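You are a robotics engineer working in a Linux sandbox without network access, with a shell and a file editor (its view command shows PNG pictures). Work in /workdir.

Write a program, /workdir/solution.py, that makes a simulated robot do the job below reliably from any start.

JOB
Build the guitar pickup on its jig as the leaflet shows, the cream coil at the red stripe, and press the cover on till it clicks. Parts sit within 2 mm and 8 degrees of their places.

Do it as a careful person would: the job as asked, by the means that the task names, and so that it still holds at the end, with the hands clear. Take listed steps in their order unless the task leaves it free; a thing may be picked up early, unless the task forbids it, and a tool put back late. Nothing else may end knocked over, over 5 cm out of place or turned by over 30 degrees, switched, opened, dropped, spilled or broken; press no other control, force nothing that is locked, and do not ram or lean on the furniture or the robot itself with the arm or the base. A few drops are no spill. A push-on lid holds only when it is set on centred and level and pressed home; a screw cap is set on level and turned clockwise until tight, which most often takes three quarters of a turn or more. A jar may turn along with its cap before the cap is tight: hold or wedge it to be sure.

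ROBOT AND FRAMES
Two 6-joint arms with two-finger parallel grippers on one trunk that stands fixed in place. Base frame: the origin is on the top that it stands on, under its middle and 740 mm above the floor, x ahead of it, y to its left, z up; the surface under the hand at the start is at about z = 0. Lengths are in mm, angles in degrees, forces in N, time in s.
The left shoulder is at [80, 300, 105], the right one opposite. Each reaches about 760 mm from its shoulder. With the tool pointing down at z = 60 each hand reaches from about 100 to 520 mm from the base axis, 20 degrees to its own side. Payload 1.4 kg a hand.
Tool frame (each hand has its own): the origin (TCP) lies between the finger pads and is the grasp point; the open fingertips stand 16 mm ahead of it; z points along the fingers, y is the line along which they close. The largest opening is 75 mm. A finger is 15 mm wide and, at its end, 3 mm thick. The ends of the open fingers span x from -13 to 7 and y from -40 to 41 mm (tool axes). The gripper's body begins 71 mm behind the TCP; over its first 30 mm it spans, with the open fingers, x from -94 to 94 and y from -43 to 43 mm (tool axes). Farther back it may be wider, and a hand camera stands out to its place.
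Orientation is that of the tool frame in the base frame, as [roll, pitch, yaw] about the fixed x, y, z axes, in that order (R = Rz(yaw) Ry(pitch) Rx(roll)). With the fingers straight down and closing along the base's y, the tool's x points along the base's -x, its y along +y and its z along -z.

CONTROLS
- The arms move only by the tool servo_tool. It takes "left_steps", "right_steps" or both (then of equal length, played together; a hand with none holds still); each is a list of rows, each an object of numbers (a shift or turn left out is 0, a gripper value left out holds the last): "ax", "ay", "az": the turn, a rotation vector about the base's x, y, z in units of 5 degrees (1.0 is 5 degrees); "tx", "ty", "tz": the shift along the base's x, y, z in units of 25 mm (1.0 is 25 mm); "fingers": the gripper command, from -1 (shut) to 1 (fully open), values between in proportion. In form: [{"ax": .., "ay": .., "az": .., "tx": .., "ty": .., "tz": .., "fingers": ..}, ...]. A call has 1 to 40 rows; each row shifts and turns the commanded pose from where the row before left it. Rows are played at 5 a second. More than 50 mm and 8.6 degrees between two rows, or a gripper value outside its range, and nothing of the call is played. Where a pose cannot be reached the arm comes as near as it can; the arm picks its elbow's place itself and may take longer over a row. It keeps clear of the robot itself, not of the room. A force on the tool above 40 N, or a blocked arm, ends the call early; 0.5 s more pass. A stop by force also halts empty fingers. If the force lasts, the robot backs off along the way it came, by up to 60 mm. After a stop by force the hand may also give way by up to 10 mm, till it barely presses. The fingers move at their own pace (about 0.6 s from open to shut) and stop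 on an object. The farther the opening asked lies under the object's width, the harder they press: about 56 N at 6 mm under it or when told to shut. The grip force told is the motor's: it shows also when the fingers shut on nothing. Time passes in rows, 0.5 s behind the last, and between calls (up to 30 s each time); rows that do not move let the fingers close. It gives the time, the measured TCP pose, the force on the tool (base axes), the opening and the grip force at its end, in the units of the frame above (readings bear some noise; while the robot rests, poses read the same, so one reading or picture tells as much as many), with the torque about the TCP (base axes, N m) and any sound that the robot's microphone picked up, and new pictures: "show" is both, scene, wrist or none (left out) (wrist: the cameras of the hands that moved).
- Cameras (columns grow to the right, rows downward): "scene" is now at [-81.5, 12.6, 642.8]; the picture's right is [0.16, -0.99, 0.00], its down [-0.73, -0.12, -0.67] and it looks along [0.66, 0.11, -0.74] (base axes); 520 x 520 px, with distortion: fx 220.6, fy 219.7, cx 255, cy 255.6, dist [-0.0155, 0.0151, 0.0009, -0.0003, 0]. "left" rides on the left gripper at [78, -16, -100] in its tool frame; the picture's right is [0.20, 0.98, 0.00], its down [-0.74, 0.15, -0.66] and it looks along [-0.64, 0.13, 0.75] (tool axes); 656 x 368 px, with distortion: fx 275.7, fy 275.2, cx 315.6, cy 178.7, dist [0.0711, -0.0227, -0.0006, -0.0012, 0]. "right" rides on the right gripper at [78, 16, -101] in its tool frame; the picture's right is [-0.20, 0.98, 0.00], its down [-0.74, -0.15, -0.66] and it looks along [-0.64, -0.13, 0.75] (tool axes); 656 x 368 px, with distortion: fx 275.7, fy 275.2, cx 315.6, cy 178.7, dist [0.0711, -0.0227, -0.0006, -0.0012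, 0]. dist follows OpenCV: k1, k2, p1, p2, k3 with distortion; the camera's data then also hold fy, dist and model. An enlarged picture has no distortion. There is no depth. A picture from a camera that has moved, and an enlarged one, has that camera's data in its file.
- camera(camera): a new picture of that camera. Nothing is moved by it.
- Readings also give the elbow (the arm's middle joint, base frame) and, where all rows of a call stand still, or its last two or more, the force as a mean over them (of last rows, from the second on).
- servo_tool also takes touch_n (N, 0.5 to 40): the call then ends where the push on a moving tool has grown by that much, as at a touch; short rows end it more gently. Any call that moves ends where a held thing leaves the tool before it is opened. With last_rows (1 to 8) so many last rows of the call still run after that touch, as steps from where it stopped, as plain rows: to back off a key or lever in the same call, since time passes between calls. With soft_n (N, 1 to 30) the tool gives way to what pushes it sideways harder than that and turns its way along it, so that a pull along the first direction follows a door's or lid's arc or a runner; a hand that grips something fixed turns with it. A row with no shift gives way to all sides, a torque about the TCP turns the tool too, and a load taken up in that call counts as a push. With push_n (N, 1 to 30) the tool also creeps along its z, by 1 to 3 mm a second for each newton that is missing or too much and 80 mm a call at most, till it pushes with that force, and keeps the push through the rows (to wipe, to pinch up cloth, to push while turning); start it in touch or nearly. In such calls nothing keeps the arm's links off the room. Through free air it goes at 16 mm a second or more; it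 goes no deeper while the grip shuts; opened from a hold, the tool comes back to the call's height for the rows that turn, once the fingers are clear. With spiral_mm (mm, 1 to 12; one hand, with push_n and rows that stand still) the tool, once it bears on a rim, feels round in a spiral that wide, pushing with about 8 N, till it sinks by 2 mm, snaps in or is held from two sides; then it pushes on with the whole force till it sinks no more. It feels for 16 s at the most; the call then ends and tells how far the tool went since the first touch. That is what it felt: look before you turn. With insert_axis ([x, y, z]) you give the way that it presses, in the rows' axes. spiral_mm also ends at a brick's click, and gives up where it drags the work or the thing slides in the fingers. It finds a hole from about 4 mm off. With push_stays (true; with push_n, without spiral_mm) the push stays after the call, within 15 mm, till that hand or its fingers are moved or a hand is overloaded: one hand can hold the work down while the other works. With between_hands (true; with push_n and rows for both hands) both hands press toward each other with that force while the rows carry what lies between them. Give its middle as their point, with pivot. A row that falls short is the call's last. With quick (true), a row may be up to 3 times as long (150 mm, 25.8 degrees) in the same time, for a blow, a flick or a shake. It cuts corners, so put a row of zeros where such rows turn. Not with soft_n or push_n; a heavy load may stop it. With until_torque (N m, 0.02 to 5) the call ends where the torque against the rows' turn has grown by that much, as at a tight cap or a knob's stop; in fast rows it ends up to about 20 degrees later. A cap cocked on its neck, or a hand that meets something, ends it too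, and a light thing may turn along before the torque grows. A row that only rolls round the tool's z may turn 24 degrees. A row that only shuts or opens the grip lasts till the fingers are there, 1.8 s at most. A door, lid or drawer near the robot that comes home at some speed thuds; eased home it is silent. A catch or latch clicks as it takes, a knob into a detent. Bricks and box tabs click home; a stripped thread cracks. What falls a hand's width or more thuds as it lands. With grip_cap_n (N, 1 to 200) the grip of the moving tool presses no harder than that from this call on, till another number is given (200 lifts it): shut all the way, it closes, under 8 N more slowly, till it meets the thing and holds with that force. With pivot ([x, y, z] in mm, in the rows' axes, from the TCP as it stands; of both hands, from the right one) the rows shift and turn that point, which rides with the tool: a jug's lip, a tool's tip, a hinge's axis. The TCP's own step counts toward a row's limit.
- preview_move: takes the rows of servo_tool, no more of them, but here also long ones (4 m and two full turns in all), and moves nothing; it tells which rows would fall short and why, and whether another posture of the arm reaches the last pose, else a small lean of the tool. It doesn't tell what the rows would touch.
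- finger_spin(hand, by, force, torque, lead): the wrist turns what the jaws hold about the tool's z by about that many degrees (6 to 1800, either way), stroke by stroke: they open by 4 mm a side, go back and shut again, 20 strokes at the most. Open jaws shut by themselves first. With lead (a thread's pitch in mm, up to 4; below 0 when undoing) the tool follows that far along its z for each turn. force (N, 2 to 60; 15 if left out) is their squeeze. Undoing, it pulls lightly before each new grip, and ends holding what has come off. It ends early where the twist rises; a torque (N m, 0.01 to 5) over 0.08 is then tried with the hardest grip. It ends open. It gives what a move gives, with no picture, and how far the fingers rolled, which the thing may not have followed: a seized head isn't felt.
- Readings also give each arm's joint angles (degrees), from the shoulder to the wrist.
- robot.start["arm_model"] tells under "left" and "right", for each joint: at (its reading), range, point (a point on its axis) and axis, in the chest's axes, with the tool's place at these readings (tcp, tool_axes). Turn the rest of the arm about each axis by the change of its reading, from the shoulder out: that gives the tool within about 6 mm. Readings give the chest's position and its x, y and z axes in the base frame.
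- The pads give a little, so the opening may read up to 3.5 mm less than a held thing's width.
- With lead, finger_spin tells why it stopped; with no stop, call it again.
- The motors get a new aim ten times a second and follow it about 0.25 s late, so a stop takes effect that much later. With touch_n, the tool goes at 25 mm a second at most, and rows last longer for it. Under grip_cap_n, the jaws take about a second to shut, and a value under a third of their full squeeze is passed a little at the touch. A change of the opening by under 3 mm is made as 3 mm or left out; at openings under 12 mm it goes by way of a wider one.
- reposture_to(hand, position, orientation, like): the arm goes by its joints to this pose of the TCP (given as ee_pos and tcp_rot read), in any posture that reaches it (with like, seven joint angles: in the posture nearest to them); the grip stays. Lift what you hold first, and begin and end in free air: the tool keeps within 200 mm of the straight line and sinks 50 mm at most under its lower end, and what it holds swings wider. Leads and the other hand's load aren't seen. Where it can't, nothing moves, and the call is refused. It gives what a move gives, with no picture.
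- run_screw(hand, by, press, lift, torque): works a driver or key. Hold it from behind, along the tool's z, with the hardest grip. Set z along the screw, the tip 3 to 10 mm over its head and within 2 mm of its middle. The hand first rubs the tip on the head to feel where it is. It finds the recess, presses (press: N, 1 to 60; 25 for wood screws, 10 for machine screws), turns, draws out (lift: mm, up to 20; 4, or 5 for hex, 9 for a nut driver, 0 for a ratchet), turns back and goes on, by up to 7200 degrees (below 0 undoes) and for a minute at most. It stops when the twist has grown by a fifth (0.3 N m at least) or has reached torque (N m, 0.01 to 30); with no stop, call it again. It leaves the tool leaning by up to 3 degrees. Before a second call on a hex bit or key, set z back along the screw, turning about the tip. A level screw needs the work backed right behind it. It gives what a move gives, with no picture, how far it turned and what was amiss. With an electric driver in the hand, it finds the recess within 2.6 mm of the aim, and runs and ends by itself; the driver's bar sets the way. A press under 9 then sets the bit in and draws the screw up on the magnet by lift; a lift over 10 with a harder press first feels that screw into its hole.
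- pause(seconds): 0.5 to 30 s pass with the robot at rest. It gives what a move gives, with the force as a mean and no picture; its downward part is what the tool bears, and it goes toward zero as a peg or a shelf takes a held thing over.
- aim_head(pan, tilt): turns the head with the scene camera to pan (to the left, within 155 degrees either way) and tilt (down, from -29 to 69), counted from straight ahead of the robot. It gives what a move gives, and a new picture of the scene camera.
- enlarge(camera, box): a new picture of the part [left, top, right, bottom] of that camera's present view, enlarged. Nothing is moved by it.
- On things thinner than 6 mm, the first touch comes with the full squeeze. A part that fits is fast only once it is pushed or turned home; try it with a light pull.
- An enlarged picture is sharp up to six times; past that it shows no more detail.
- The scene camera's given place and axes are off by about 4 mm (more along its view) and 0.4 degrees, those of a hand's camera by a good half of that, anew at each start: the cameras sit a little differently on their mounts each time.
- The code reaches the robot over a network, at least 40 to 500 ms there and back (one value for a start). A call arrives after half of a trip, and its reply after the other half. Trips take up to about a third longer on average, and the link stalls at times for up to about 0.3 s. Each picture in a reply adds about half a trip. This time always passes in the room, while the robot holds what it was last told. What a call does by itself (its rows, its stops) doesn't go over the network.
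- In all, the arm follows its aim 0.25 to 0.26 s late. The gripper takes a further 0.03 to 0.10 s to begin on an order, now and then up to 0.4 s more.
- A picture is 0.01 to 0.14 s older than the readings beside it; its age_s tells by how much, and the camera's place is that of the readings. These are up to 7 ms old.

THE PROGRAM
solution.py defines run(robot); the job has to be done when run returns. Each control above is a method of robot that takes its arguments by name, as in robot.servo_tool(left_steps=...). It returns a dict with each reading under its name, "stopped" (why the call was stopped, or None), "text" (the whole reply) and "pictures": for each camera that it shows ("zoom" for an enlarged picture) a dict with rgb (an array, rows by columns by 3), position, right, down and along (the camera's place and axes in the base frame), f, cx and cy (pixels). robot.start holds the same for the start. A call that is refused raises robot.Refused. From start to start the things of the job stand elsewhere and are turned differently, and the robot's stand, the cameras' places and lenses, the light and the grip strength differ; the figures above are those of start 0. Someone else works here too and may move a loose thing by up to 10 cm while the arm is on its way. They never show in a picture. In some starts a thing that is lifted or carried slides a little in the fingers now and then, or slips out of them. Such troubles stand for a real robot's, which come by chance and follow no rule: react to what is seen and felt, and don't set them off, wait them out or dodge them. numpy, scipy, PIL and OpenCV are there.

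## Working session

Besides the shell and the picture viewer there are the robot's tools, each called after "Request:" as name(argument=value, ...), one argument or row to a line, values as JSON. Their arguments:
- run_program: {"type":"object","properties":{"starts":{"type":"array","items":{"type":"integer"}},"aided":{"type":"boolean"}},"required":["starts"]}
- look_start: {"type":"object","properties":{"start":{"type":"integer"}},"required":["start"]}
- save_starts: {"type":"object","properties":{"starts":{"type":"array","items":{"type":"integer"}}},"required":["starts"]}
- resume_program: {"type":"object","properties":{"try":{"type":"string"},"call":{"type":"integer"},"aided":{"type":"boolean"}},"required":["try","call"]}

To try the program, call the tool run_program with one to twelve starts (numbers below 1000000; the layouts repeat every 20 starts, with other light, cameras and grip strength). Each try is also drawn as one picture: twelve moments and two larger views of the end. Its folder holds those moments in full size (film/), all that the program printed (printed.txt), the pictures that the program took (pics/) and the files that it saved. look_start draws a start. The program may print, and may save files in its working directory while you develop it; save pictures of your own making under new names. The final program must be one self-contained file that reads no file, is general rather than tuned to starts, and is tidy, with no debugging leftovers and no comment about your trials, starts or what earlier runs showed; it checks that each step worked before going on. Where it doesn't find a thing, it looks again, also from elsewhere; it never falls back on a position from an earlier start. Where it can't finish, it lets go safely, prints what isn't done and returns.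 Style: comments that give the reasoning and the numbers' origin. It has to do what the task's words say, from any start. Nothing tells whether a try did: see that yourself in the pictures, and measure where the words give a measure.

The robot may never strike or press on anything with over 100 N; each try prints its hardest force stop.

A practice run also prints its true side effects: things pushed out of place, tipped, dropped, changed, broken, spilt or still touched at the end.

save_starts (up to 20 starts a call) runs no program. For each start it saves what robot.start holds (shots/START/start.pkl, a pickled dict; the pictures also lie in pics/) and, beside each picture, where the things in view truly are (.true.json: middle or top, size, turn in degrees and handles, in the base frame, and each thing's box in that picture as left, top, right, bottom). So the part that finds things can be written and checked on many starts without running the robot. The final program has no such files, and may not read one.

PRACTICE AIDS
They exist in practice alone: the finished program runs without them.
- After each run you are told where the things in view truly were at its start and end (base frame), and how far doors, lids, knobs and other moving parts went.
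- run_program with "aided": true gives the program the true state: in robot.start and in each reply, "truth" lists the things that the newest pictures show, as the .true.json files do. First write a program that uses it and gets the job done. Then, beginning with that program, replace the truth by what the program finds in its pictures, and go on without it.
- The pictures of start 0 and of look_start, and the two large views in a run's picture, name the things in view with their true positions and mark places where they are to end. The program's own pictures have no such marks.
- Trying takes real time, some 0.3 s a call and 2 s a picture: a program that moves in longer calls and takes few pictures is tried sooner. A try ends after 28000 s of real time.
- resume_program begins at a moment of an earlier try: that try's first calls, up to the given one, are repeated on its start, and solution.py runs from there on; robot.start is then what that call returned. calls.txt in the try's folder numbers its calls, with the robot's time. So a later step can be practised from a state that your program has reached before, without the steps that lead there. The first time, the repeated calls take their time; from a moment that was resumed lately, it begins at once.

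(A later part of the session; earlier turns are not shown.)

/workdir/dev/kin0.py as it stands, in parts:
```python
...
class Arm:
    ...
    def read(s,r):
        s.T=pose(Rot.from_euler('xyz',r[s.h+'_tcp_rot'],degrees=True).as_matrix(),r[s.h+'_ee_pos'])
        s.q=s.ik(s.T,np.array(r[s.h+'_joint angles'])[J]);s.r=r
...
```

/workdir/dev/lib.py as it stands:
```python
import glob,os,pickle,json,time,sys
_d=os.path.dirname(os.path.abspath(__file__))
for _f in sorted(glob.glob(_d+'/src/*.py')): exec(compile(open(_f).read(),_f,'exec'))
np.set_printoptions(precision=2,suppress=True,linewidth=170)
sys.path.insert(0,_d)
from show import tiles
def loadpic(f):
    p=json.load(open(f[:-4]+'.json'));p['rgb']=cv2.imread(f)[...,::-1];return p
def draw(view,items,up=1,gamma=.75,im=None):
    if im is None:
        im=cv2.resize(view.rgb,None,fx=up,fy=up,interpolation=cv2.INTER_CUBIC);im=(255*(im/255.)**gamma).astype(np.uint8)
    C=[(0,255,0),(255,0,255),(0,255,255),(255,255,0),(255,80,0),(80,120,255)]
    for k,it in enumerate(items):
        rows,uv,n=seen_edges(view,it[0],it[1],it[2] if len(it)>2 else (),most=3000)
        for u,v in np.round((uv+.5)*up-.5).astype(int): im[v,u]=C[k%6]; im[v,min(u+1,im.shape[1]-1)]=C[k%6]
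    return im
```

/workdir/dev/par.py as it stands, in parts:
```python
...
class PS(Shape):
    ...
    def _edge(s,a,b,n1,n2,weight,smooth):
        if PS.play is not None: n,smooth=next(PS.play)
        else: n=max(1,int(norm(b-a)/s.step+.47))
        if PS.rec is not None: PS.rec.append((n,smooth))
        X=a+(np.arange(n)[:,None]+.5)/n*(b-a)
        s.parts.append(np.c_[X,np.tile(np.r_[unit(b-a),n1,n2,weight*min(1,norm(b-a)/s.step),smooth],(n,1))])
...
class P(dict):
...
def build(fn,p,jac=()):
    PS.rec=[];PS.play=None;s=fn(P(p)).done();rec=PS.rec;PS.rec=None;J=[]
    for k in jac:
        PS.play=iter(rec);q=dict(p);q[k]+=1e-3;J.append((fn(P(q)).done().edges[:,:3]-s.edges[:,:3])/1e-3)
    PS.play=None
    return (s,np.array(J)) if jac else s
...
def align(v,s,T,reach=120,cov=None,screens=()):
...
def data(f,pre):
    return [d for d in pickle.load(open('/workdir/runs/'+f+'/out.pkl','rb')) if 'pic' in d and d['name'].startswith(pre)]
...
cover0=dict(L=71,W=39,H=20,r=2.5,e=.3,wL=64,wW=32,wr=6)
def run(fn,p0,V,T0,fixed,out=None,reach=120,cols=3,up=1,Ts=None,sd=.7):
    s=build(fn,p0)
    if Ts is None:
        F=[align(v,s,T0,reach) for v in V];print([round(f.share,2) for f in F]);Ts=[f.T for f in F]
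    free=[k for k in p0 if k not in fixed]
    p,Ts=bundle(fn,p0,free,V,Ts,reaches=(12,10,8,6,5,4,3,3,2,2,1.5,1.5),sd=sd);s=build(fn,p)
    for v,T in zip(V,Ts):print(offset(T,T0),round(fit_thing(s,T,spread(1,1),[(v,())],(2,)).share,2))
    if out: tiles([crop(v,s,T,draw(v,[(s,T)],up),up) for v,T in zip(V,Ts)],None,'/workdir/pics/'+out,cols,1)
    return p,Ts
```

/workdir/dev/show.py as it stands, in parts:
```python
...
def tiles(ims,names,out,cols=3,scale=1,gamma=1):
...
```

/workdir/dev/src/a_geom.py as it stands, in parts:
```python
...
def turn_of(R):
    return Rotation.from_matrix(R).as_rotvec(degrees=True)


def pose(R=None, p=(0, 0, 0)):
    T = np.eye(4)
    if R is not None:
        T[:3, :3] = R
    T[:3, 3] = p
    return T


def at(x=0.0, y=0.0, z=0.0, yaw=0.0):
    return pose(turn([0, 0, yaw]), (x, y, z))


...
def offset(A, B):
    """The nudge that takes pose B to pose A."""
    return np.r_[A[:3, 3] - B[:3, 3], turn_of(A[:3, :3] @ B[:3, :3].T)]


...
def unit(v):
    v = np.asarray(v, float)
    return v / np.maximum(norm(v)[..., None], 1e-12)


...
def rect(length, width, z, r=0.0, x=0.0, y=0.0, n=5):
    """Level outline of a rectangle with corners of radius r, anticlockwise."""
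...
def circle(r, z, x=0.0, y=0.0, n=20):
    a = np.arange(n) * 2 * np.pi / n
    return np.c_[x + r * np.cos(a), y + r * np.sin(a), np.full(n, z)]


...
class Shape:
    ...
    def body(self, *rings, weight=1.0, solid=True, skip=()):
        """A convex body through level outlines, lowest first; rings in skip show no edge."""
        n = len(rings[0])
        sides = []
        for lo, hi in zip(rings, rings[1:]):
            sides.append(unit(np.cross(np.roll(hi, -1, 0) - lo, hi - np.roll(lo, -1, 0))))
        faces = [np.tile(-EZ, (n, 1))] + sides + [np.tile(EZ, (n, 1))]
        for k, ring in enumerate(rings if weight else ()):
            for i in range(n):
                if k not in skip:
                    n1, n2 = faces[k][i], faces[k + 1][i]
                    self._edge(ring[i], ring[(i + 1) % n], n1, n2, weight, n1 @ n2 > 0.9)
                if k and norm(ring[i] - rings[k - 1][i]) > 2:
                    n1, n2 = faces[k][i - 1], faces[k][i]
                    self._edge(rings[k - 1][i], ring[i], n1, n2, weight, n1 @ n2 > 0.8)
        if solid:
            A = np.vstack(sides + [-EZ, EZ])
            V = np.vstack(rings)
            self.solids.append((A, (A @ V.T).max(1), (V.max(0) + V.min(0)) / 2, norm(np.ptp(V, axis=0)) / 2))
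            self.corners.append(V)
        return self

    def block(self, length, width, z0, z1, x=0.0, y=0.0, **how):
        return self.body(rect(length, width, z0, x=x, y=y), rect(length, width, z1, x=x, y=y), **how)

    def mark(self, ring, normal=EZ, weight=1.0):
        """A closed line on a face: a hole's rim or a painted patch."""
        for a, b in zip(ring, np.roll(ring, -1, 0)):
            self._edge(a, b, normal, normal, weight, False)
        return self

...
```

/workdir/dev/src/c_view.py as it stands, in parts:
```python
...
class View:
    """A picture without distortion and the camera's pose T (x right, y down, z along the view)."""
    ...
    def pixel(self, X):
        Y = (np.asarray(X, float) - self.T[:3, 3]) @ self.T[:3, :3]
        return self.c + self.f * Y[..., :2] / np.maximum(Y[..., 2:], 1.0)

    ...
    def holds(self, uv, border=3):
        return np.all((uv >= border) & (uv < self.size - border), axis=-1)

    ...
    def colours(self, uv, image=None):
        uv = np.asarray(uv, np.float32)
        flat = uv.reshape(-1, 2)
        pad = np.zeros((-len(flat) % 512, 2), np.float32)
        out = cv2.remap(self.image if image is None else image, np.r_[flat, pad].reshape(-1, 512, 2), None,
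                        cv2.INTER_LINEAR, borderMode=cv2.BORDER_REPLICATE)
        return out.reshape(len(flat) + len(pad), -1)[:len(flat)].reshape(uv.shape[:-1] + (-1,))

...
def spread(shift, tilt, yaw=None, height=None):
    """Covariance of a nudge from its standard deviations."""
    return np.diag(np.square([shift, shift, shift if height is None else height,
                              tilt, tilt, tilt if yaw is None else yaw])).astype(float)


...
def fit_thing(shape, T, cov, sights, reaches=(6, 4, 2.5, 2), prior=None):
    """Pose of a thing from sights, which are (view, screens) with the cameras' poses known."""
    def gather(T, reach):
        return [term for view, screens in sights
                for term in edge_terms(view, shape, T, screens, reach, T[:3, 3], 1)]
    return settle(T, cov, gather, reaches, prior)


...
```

View /workdir/pics/t2.png

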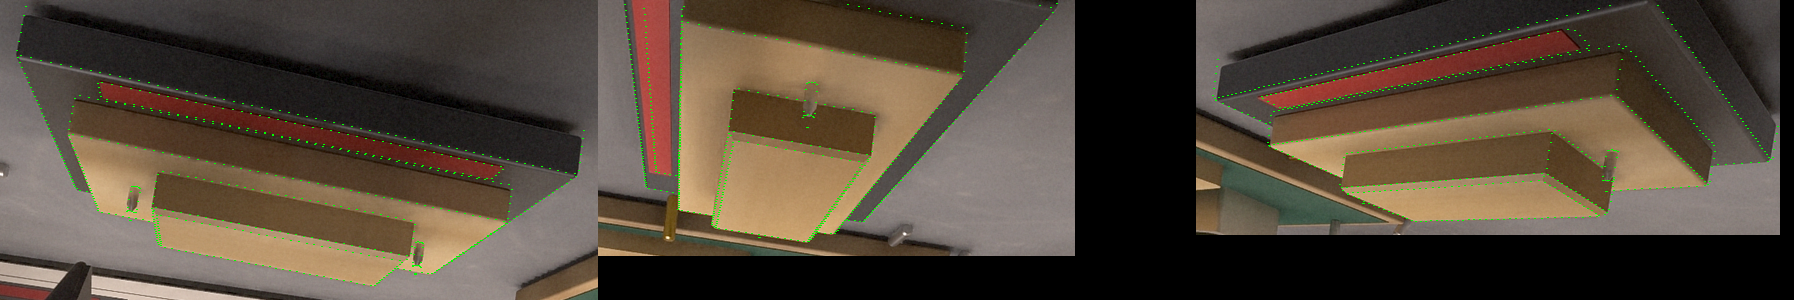

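```bash
cd /workdir/dev; cat >> par.py <<'E'
def jig(p):
    s=PS(2.0)
    s.body(rect(p.aL,p.aW,p.a0),rect(p.aL,p.aW,p.aH-p.aE),rect(p.aL-2*p.aE,p.aW-2*p.aE,p.aH),skip=(0,))
    s.body(rect(p.bL,p.bW,p.aH),rect(p.bL,p.bW,p.bH))
    s.body(rect(p.cL,p.cW,p.bH),rect(p.cL,p.cW,p.cH-p.cC),rect(p.cL-2*p.cD,p.cW-2*p.cD,p.cH))
    s.mark(rect(p.sL,p.sW,p.aH+p.sZ,y=p.sY))
    for k in (1,-1): s.body(*(circle(r,z,k*p.pX,0,12) for r,z in ((p.pR,p.bH),(p.pR,p.pH-p.tH),(p.tR,p.pH))))
    return s
jig0=dict(a0=2,aE=.5,aL=124,aW=76,aH=13.5,bL=104,bW=52,bH=21.5,cL=65,cW=30.4,cH=32,cC=1.2,cD=1.2,sL=92,sW=7,sY=-31,sZ=.1,pX=39,pR=1.3,pH=28.5,tH=2.1,tR=.4)
E
python3 - <<'E'
from par import *
V=[View(d['pic']) for d in data('010_start6','jig')]
p,Ts=pickle.load(open('/tmp/jig.pkl','rb'))
Ts=[T@at(z=-.85) for T in Ts]
v=View(loadpic('/workdir/runs/002_start0/pics/006_zoom.png'));print(v.f,v.size)
s=build(jig,jig0);f=align(v,s,at(300,80,0,-90),40);print(f.share);V.append(v);Ts.append(f.T)
p,Ts=run(jig,jig0,V,at(300,-120,0,-90),('pX','tH','sZ','cH','a0','tR'),'t2.png',sd=.5,Ts=Ts,cols=2,up=2)
E
```

```text
1911.5 [520 520]
0.7621365440580743Traceback (most recent call last):
  File "<stdin>", line 7, in <module>
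  File "/workdir/dev/par.py", line 113, in run
    p,Ts=bundle(fn,p0,free,V,Ts,reaches=(12,10,8,6,5,4,3,3,2,2,1.5,1.5),sd=sd);s=build(fn,p)
         ~~~~~~^^^^^^^^^^^^^^^^^^^^^^^^^^^^^^^^^^^^^^^^^^^^^^^^^^^^^^^^^^^^^^^
  File "/workdir/dev/par.py", line 27, in bundle
    s,J=build(fn,p,free);data=[]
        ~~~~~^^^^^^^^^^^
  File "/workdir/dev/par.py", line 21, in build
    PS.play=iter(rec);q=dict(p);q[k]+=1e-3;J.append((fn(P(q)).done().edges[:,:3]-s.edges[:,:3])/1e-3)
                                                     ~~^^^^^^
  File "/workdir/dev/par.py", line 123, in jig
    for k in (1,-1): s.body(*(circle(r,z,k*p.pX,0,12) for r,z in ((p.pR,p.bH),(p.pR,p.pH-p.tH),(p.tR,p.pH))))
                     ~~~~~~^^^^^^^^^^^^^^^^^^^^^^^^^^^^^^^^^^^^^^^^^^^^^^^^^^^^^^^^^^^^^^^^^^^^^^^^^^^^^^^^^^
  File "/workdir/dev/src/a_geom.py", line 118, in body
    self._edge(ring[i], ring[(i + 1) % n], n1, n2, weight, n1 @ n2 > 0.9)
    ~~~~~~~~~~^^^^^^^^^^^^^^^^^^^^^^^^^^^^^^^^^^^^^^^^^^^^^^^^^^^^^^^^^^^
  File "/workdir/dev/par.py", line 7, in _edge
    if PS.play is not None: n,smooth=next(PS.play)
                                     ~~~~^^^^^^^^^
StopIteration
```

View /workdir/pics/t2.png

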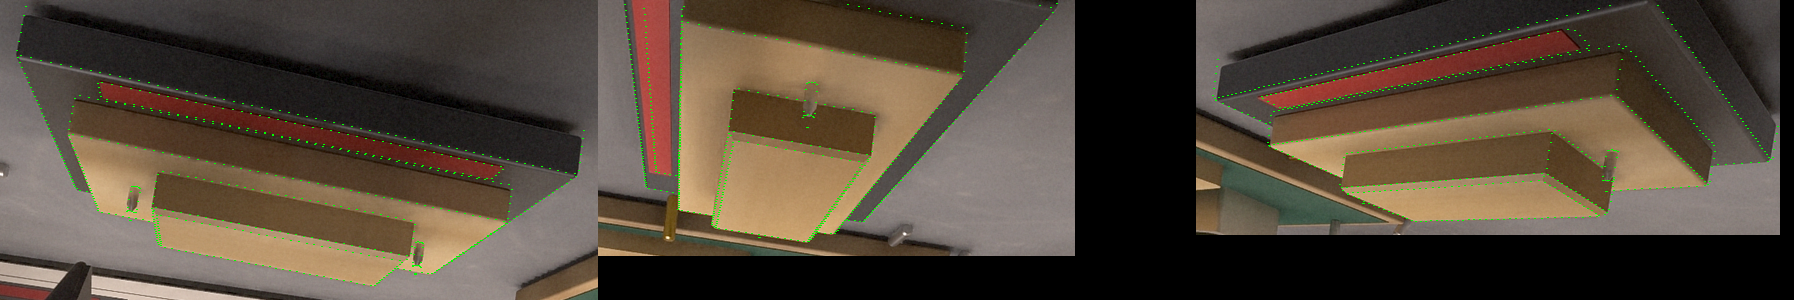

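```bash
cd /workdir/dev; sed -i 's/q\[k\]+=1e-3;/q[k]+=1e-6;/; s/-s.edges\[:,:3\])\/1e-3/-s.edges[:,:3])\/1e-6/' par.py; sed -i 's/if k and norm(ring\[i\] - rings\[k - 1\]\[i\]) > 2:/if k and norm(ring[i] - rings[k - 1][i]) > 1.75:/' src/a_geom.py
python3 - <<'E'
from par import *
V=[View(d['pic']) for d in data('010_start6','jig')]
p,Ts=pickle.load(open('/tmp/jig.pkl','rb'))
Ts=[T@at(z=-.85) for T in Ts]
v=View(loadpic('/workdir/runs/002_start0/pics/006_zoom.png'));print(v.f,v.size)
s=build(jig,jig0);f=align(v,s,at(300,80,0,-90),40);print(f.share);V.append(v);Ts.append(f.T)
p,Ts=run(jig,jig0,V,at(300,-120,0,-90),('pX','tH','sZ','cH','a0','tR'),'t2.png',sd=.5,Ts=Ts,cols=2,up=1.5)
E
```

```text
1911.5 [520 520]
0.7621365440580743
aE=0.68(0.02) aL=123.63(0.20) aW=75.06(0.14) aH=13.65(0.05) bL=103.71(0.17) bW=51.56(0.11) bH=21.73(0.04) cL=64.46(0.13) cW=29.46(0.10) cC=1.29(0.04) cD=1.08(0.05) sL=89.81(0.19) sW=9.91(0.07) sY=-30.90(0.07) pR=1.29(0.08) pH=28.08(0.16)
[ 3.88  3.04  4.59  0.33 -0.08  0.5 ] 0.71
[1.96 3.43 0.94 0.04 1.2  0.42] 0.8
[0.33 3.68 1.3  0.11 0.74 0.7 ] 0.68
[  2.82 199.2    3.83  -0.42  -0.71   0.09] 0.9
```

View /workdir/pics/t2.png

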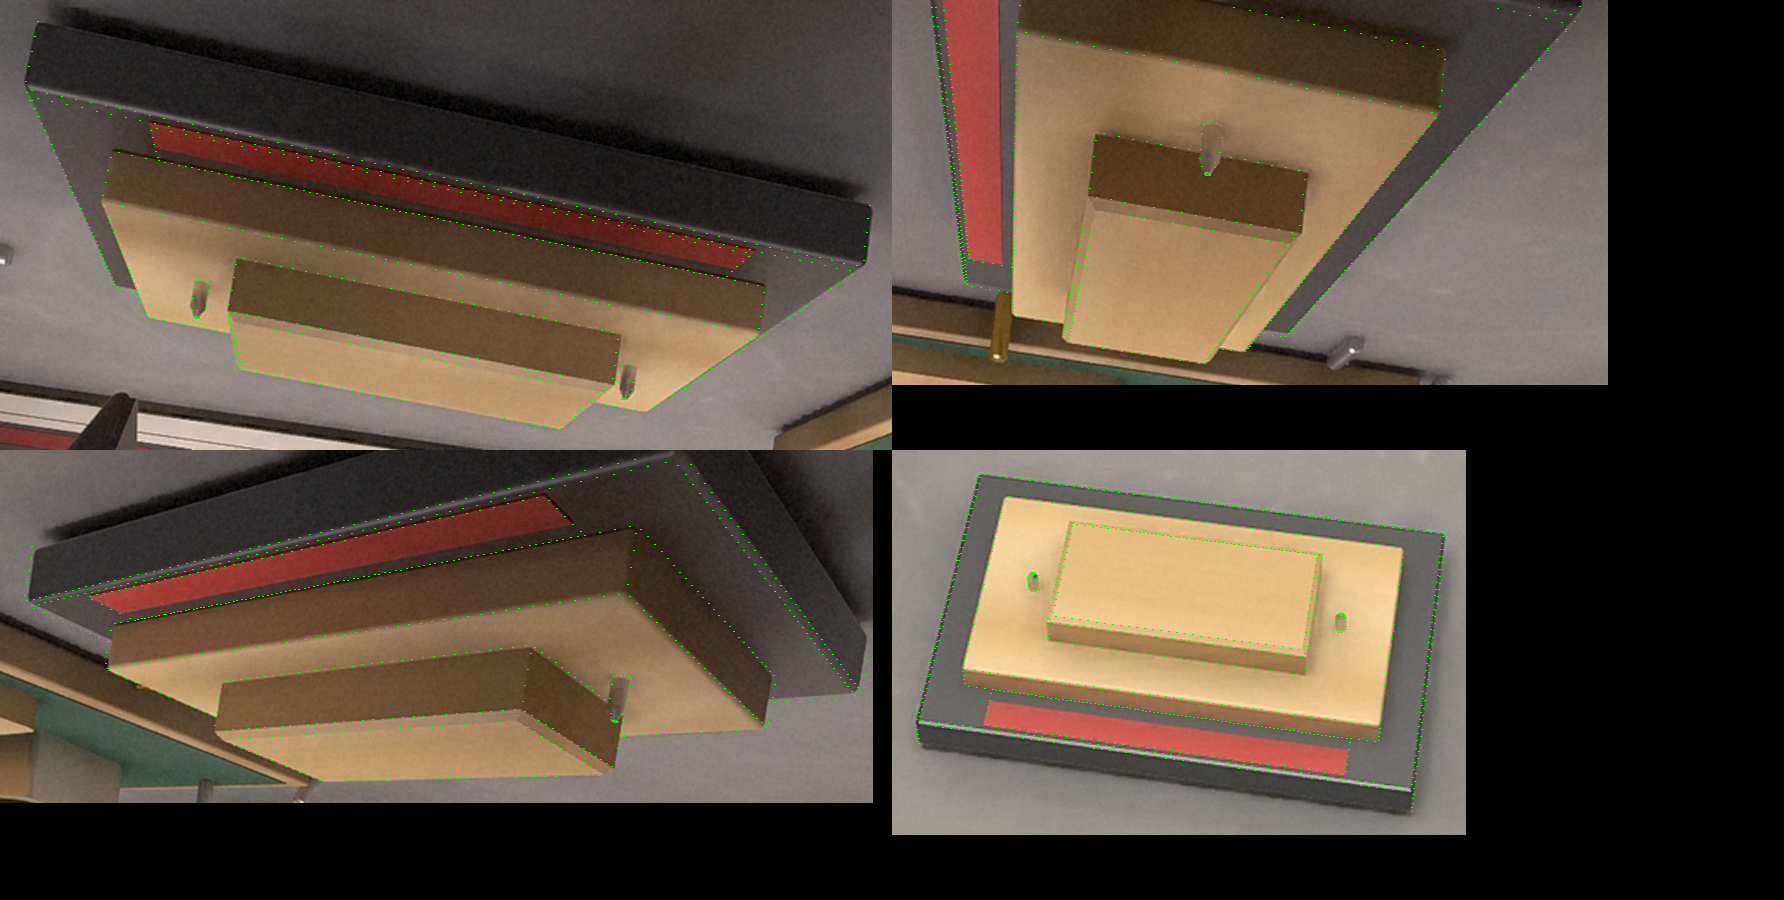

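```bash
cd /workdir/dev; sed -i 's/def run(fn,p0,V,T0,fixed,out=None,reach=120,cols=3,up=1,Ts=None,sd=.7):/def run(fn,p0,V,T0,fixed,out=None,reach=120,cols=3,up=1,Ts=None,sd=.7,reaches=(12,10,8,6,5,4,3,3,2,2,1.5,1.5)):/; s/reaches=(12,10,8,6,5,4,3,3,2,2,1.5,1.5),sd=sd)/reaches=reaches,sd=sd)/' par.py
python3 - <<'E'
from par import *
V=[View(d['pic']) for d in data('010_start6','jig')]
p,Ts=pickle.load(open('/tmp/jig.pkl','rb'))
Ts=[T@at(z=-.85) for T in Ts]
v=View(loadpic('/workdir/runs/002_start0/pics/006_zoom.png'))
p0=dict(jig0,aH=13.7,bH=21.7,cL=64.8,cW=29.8,sL=90,sW=7,sY=-31.3,pH=28)
s=build(jig,p0);f=align(v,s,at(300,80,0,-90),40);V.append(v);Ts.append(f.T)
Ts=[fit_thing(s,T,spread(3,2),[(v,())]).T for v,T in zip(V,Ts)]
p,Ts=run(jig,p0,V,at(300,-120,0,-90),('bL','tH','sZ','cH','a0','tR'),sd=.5,Ts=Ts,reaches=(3,3,3,2,2,2,2,1.5,1.5))
D=data('011_start6','mag');V=[View(d['pic']) for d in D]
run(bar,dict(L=58,W=12.3,H=6),[V[i] for i in (1,2,3,4)],at(350,40,23,-90),('L',),reach=30,reaches=(4,3,3,2,2,1.5))
run(bar,dict(L=56,W=4,H=6),V,at(300,40,23,-90),('L',),reach=30,reaches=(4,3,3,2,2,1.5))
D=data('010_start6','cover')+data('010_start3','cover')
tiles([d['pic']['rgb'] for d in D],[d['name'] for d in D],'/workdir/pics/t.png',3,.8,.7)
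E
```

```text
aE=0.70(0.02) aL=124.03(0.10) aW=75.33(0.10) aH=13.62(0.04) bW=51.76(0.08) bH=21.70(0.03) cL=64.56(0.10) cW=29.50(0.09) cC=1.31(0.04) cD=1.04(0.05) sL=90.12(0.16) sW=8.42(0.10) sY=-31.77(0.06) pX=39.17(0.08) pR=1.28(0.07) pH=28.10(0.16)
[ 4.23  3.14  4.48  0.3  -0.02  0.44] 0.7
[2.03 2.81 0.7  0.02 1.24 0.42] 0.75
[0.67 3.4  1.18 0.11 0.75 0.68] 0.65
[  3.93 199.39   2.03  -0.41  -0.67   0.09] 0.87
[0.84, 0.92, 0.91, 0.9]
W=12.34(0.06) H=5.75(0.05)
[14.99  2.61 -4.62  0.66 -1.89  1.  ] 0.86
[1.52 4.72 2.71 0.63 1.06 0.56] 0.92
[ 0.97  2.18 -1.55 -0.09  1.06  0.38] 0.94
[-1.04  3.81  1.92  1.51  3.04 -0.18] 0.89
[0.89, 0.84, 0.97, 0.92, 0.97]
W=4.05(0.03) H=5.85(0.05)
[1.16 4.32 6.47 0.52 0.27 0.49] 0.89
[ 2.37  3.03  0.62  0.38 -1.04  0.33] 0.86
[ 1.52  7.05  8.04 -0.89  1.84  0.51] 0.98
[ 0.66  2.13 -0.04 -0.11  3.96  0.31] 0.94
[-1.66  3.18  2.26  0.46  1.28  0.14] 0.97
```

View /workdir/pics/t.png

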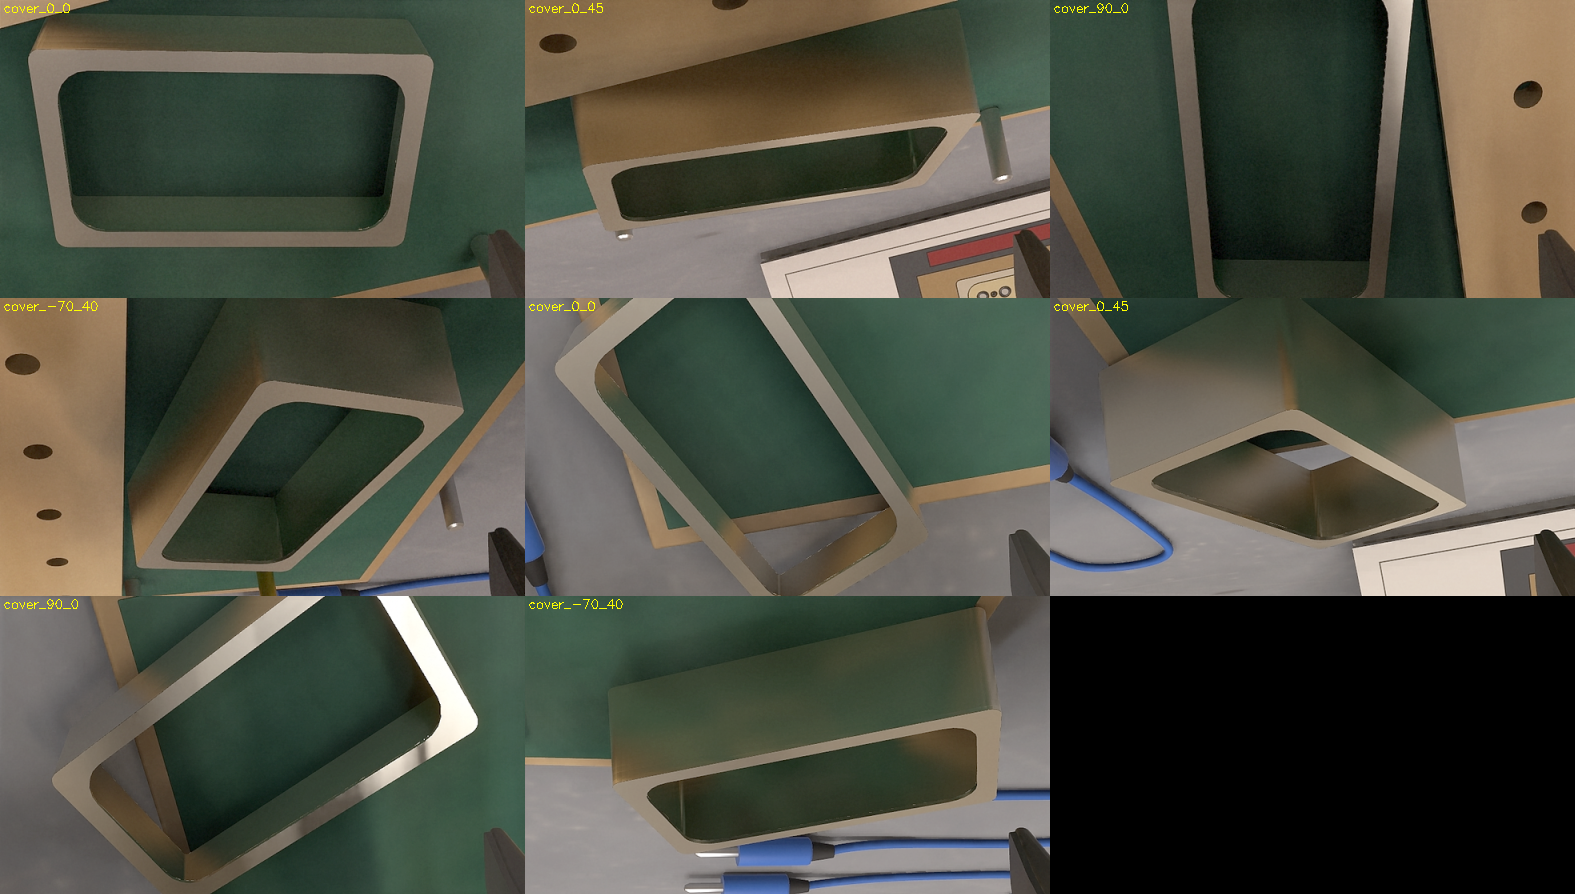

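```bash
cd /workdir/dev; cat >> par.py <<'E'
def cover(p):
    s=PS(1.5);h=p.H/2
    s.body(rect(p.L,p.W,-h,p.r),rect(p.L,p.W,h,p.r),solid=False)
    s.mark(rect(p.wL,p.wW,h,p.wr,n=7))
    R=rect(p.L-2*p.t,p.W-2*p.t,-h)
    for a,b in zip(R,np.roll(R,-1,0)):
        n=np.cross(EZ,unit(b-a));s._edge(a,b,n,n,1,False)
    for k in (1,-1):
        s.block(p.L-p.r,p.t,-h,h,y=k*(p.W-p.t)/2,weight=0);s.block(p.t,p.W-p.r,-h,h,x=k*(p.L-p.t)/2,weight=0)
        s.block(p.L-p.r,(p.W-p.wW)/2,h-.8,h,y=k*(p.W+p.wW)/4,weight=0);s.block((p.L-p.wL)/2,p.W-p.r,h-.8,h,x=k*(p.L+p.wL)/4,weight=0)
    return s
cover0=dict(L=71,W=39,H=20,r=2.2,t=1,wL=62,wW=31,wr=6)
def pole(p):
    s=PS(.7);h=p.H/2
    return s.body(circle(p.R-p.c,-h),circle(p.R,-h+p.d),circle(p.R,h-p.d),circle(p.R-p.c,h))
E
python3 - <<'E'
from par import *
s=build(cover,cover0);V=[];Ts=[]
for f,T0 in (('010_start6',at(334,-314,22,76)),('010_start3',at(363,-340,22,25))):
    for d in data(f,'cover'):
        v=View(d['pic']);F=align(v,s,T0,60);V.append(v);Ts.append(F.T);print(round(F.share,2),offset(F.T,T0))
p,Ts=run(cover,cover0,V,T0,('L',),'t.png',Ts=Ts,reaches=(8,6,5,4,3,3,2,2,1.5,1.5),cols=4)
D=data('010_start6','gold')+data('010_start3','gold')[:2]+data('010_start3','silver')
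tiles([d['pic']['rgb'][60:310,200:450] for d in D],[d['name'] for d in D],'/workdir/pics/t2.png',5,1.2,.7)
E
```

```text
0.68 [-0.06 -3.86 -0.36 -2.7   0.38  0.35]
0.64 [ 9.38 -6.46 -3.66 -2.41 -0.47 -1.61]
0.69 [  5.17   4.6  -12.44  -1.4    0.31   0.8 ]
0.65 [ 4.2  -3.69  2.87 -3.24 -0.38 -0.02]
0.64 [ 1.37 -3.38 -2.58 -1.72 -1.6  -1.82]
0.69 [ 4.42 -3.22  4.11  0.16 -1.43 -2.05]
0.69 [-1.71 -1.03 -0.23 -0.95 -1.25 -1.76]
0.63 [ 7.12 -5.69  2.84 -1.37 -3.19 -1.48]
W=39.00(0.03) H=19.53(0.03) r=2.15(0.08) t=0.98(0.02) wL=62.93(0.04) wW=31.95(0.03) wr=5.97(0.07)
[-29.17  22.17  -0.09  -2.27   2.06  51.25] 0.96
[-19.55  19.58  -3.51  -2.2    0.75  49.56] 0.68
[-23.87  30.79 -12.29  -1.4    2.04  51.68] 0.63
[-25.17  23.32   3.52  -2.46   1.21  51.29] 0.98
[ 1.64 -3.24 -2.51 -1.8  -0.82 -1.98] 0.96
[ 2.84 -2.99  4.81  0.52 -0.89 -2.34] 0.96
[-1.73 -1.22  0.29 -1.58 -1.04 -1.61] 0.92
[ 5.86 -3.56  4.05 -0.82 -2.95 -1.44] 0.98
```

View /workdir/pics/t2.png

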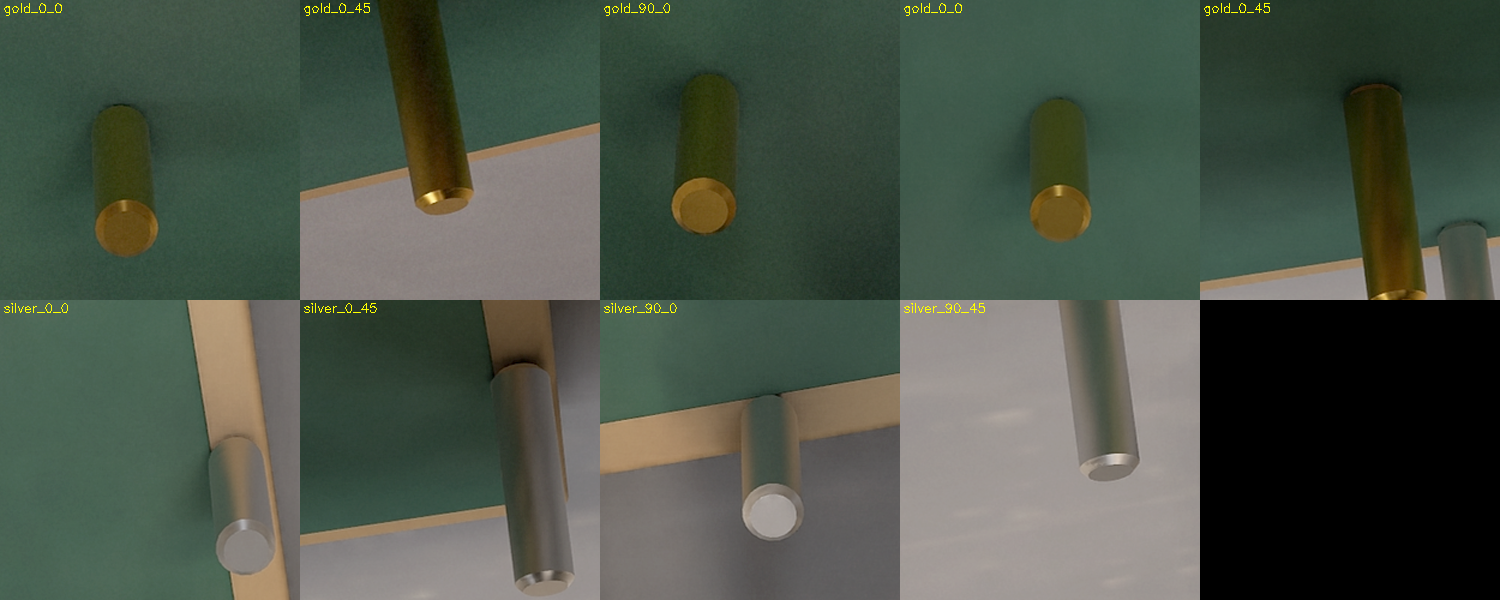

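```bash
cd /workdir/dev
python3 - <<'E'
from par import *
import json
p0=dict(H=18,R=2.4,c=.6,d=.6)
s=build(pole,p0);V=[];Ts=[]
for f,k in (('010_start6','gold'),('010_start3','gold'),('010_start3','silver')):
    for d in data(f,k):
        v=View(d['pic']);T0=pose(None,v.T[:3,3]+v.T[:3,2]*175)
        best=None
        for dd in (160,170,180,190):
            T0=pose(None,v.T[:3,3]+v.T[:3,2]*dd);F=align(v,s,T0,90,cov=spread(10,2))
            if best is None or F.share>best.share:best=F
        if best.share>.6:V.append(v);Ts.append(best.T)
        print(round(best.share,2),round(best.count),best.T[:3,3])
run(pole,p0,V,T0,('H',),Ts=Ts,reaches=(3,3,2,2,1.5,1.5))
print(open('/workdir/runs/011_start3/calls.txt').read()[-900:])
E
python3 - <<'E'
from par import *
ims=[cv2.imread(f'/workdir/runs/011_start3/pics/{k:03d}_zoom.png')[...,::-1] for k in (62,65,67,69)]
tiles(ims,None,'/workdir/pics/t.png',2,1.3,.6)
E
```

```text
Traceback (most recent call last):
  File "<stdin>", line 12, in <module>
AttributeError: 'NoneType' object has no attribute 'share'
```

View /workdir/pics/t.png

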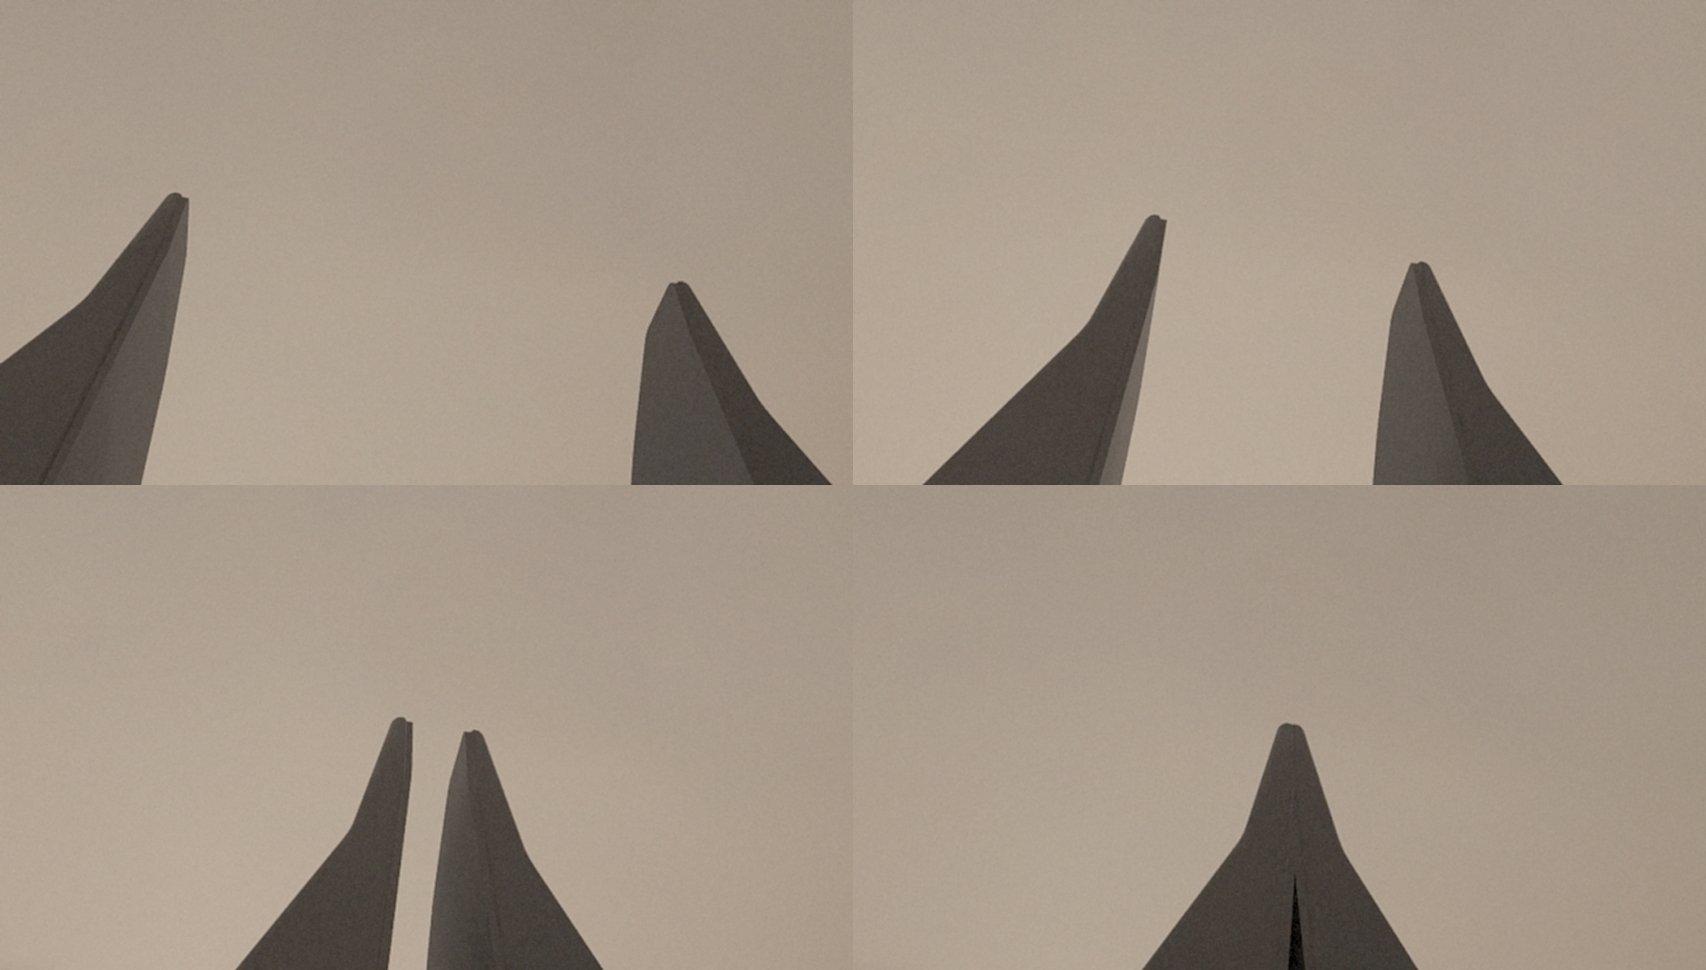

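```bash
cd /workdir/dev; python3 - <<'E'
from par import *
S=pickle.load(open('/workdir/shots/3/start.pkl','rb'))
for st in (0,3,6):
  S1=pickle.load(open(f'/workdir/shots/{st}/start.pkl','rb'))
  for h in ('left','right'):
    T=pose(Rotation.from_euler('xyz',S1[h+'_tcp_rot'],degrees=True).as_matrix(),S1[h+'_ee_pos']);M=inv(T)@View(S1['pictures'][h]).T
    print(st,h,M[:3,3],turn_of(M[:3,:3]),S1['pictures'][h]['f'])
T=pose(Rotation.from_euler('xyz',S['left_tcp_rot'],degrees=True).as_matrix(),S['left_ee_pos']);M=inv(T)@View(S['pictures']['left']).T
def V(k):
    v=View(loadpic(f'/workdir/runs/011_start3/pics/{k:03d}_zoom.png'));v.T=M;return v
def bp(v,uv,y):
    d=v.ray((np.array(uv)+.5)/1.3-.5);return M[:3,3]+d*(y-M[1,3])/d[1]
v=V(62)
for uv in ((672,283),(647,330),(637,420),(631,485),(754,485)):print('R',bp(v,uv,37.5))
for uv in ((188,198),(186,258),(166,370),(141,485),(50,485)):print('L',bp(v,uv,-37.5))
# triangulate by opening change: same point at opening 75 and 7.5
def tri(uv1,uv2,dy):
    a=v.ray((np.array(uv1)+.5)/1.3-.5);b=v.ray((np.array(uv2)+.5)/1.3-.5)
    t=np.linalg.lstsq(np.c_[a,-b],[0,dy,0],rcond=None)[0];return M[:3,3]+a*t[0],M[:3,3]+b*t[1]
print(tri((672,283),(464,731-485),33.75),tri((188,198),(412,722-485),-33.75))
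print(tri((762,402),(526,852-485),33.75),tri((86,299),(351,828-485),-33.75))
print(tri((647,330),(450,780-485),33.75))
E
grep -n "grip\|width" /workdir/runs/011_start3/calls.txt | tail -5; ls /workdir/runs/005_start0/pics | tr '\n' ' '
```

```text
0 left [  78.18  -15.78 -100.09] [-34.42 -27.97  74.71] 275.7
0 right [  77.59   16.53 -100.89] [-29.56 -36.23  96.78] 275.7
3 left [  78.61  -16.59 -100.03] [-34.29 -27.94  74.8 ] 275.7
3 right [  78.66   16.63 -101.15] [-29.44 -36.26  96.91] 275.7
6 left [  78.19  -15.96 -100.46] [-34.31 -27.94  74.71] 275.7
6 right [  77.82   16.25 -100.82] [-29.5  -36.22  96.83] 275.7
R [ 4.42 37.5  14.1 ]
R [-5.86 37.5  15.04]
R [-15.84  37.5    4.3 ]
R [-22.52  37.5   -3.64]
R [  6.68  37.5  -28.71]
L [ -1.7  -37.5   23.93]
L [-13.54 -37.5   24.43]
L [-25.65 -37.5   10.16]
L [-34.03 -37.5   -6.97]
L [  8.63 -37.5  -43.61]
(array([ 2.34, 39.01, 17.3 ]), array([ 2.48,  5.26, 17.39])) (array([  2.08, -36.51,  18.09]), array([ 2.05, -2.76, 18.06]))
(array([ 2.22, 46.74, -8.15]), array([ 2.02, 12.99, -8.31])) (array([  1.45, -44.21,  -7.77]), array([  1.19, -10.46,  -7.99]))
(array([-8.62, 39.27, 18.8 ]), array([-8.29,  5.52, 19.04]))
000_left.json 000_left.png 000_right.json 000_right.png 000_scene.json 000_scene.png 001_zoom.json 001_zoom.png 002_left.json 002_left.png 003_zoom.json 003_zoom.png 004_left.json 004_left.png 005_zoom.json 005_zoom.png 006_left.json 006_left.png 008_zoom.json 008_zoom.png 009_left.json 009_left.png 009_scene.json 009_scene.png 010_zoom.json 010_zoom.png 011_zoom.json 011_zoom.png 012_left.json 012_left.png 012_scene.json 012_scene.png 013_zoom.json 013_zoom.png 014_zoom.json 014_zoom.png 
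```

```bash
cd /workdir/dev; python3 - <<'E'
from par import *
ims=[cv2.imread(f'/workdir/runs/005_start0/pics/{k:03d}_zoom.png')[...,::-1] for k in (10,11,13,14)]
tiles(ims,None,'/workdir/pics/t.png',4,.9,.6)
S=pickle.load(open('/workdir/shots/3/start.pkl','rb'))
T=pose(Rotation.from_euler('xyz',S['left_tcp_rot'],degrees=True).as_matrix(),S['left_ee_pos']);M=inv(T)@View(S['pictures']['left']).T
Vs=[]
for k in (62,65,67):
    v=View(loadpic(f'/workdir/runs/011_start3/pics/{k:03d}_zoom.png'));v.T=M;Vs.append(v)
W=np.array([75.1,37.5,7.5]);c=M[:3,3]
for phi in np.arange(33,48,1.):
    d=np.array([-np.sin(np.radians(phi)),0,np.cos(np.radians(phi))]);ts=np.linspace(-.35,.6,4000);E=[]
    for v in Vs:
        uv=v.pixel(c+100*(d+ts[:,None]*EY));g=v.colours(uv).mean(1);m=(g<(np.percentile(g,3)+np.percentile(g,90))/2)&v.holds(uv)
        E.append(ts[np.flatnonzero(np.diff(m.astype(int)))])
    if all(len(e)==4 for e in E):
        E=np.array(E);out=[]
        for j,sg in enumerate((-1,-1,1,1)):
            a,b=np.polyfit(sg*W/2,E[:,j],1);r=1/a;P=c+r*d;out.append(f'({P[0]:6.1f} {b*r+c[1]:5.1f} {P[2]:5.1f})')
        print(phi,*out)
E
```

```text
33.0 (   2.1  -2.0  17.8) (   1.8   1.0  18.2) (   1.7   1.7  18.4) (   2.1   4.6  17.8)
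34.0 (   1.8  -2.9  13.9) (   0.1   1.2  16.4) (  -1.7   1.8  19.0) (   2.0   5.4  13.5)
35.0 (   1.8  -3.6   9.6) (  -1.8   1.4  14.8) (  -4.8   1.8  19.1) (   2.0   6.2   9.4)
36.0 (   1.8  -4.3   5.7) (  -3.5   1.6  13.0) (  -7.9   1.8  19.0) (   2.0   6.8   5.4)
37.0 (   1.8  -5.0   1.9) (  -5.2   1.6  11.1) ( -10.2   1.7  17.9) (   1.9   7.5   1.7)
38.0 (   1.8  -5.6  -1.7) (  -6.8   1.7   9.2) ( -12.0   1.7  16.0) (   1.8   8.2  -1.7)
39.0 (   1.9  -6.2  -5.3) (  -8.3   1.7   7.3) ( -13.8   1.7  14.1) (   1.9   8.7  -5.3)
40.0 (   2.0  -6.9  -8.7) (  -9.8   1.7   5.3) ( -15.6   1.8  12.2) (   2.0   9.4  -8.7)
41.0 (   2.0  -8.1 -11.9) ( -11.2   1.7   3.3) ( -17.3   1.7  10.3) (   2.0  10.6 -11.9)
42.0 (   2.1  -9.3 -15.1) ( -12.7   1.7   1.4) ( -18.9   1.7   8.2) (   2.0  11.9 -14.9)
43.0 (   2.1 -10.6 -17.9) ( -14.3   1.7  -0.4) ( -20.6   1.7   6.4) (   2.1  13.0 -17.9)
45.0 (  -1.6 -13.1 -19.8) ( -16.8   1.7  -4.6) ( -24.1   1.8   2.7) ( -40.7  38.3  19.2)
46.0 (  -7.1 -14.7 -17.3) ( -18.0   1.6  -6.7) ( -25.7   1.9   0.8) (-355.5 195.1 319.1)
```

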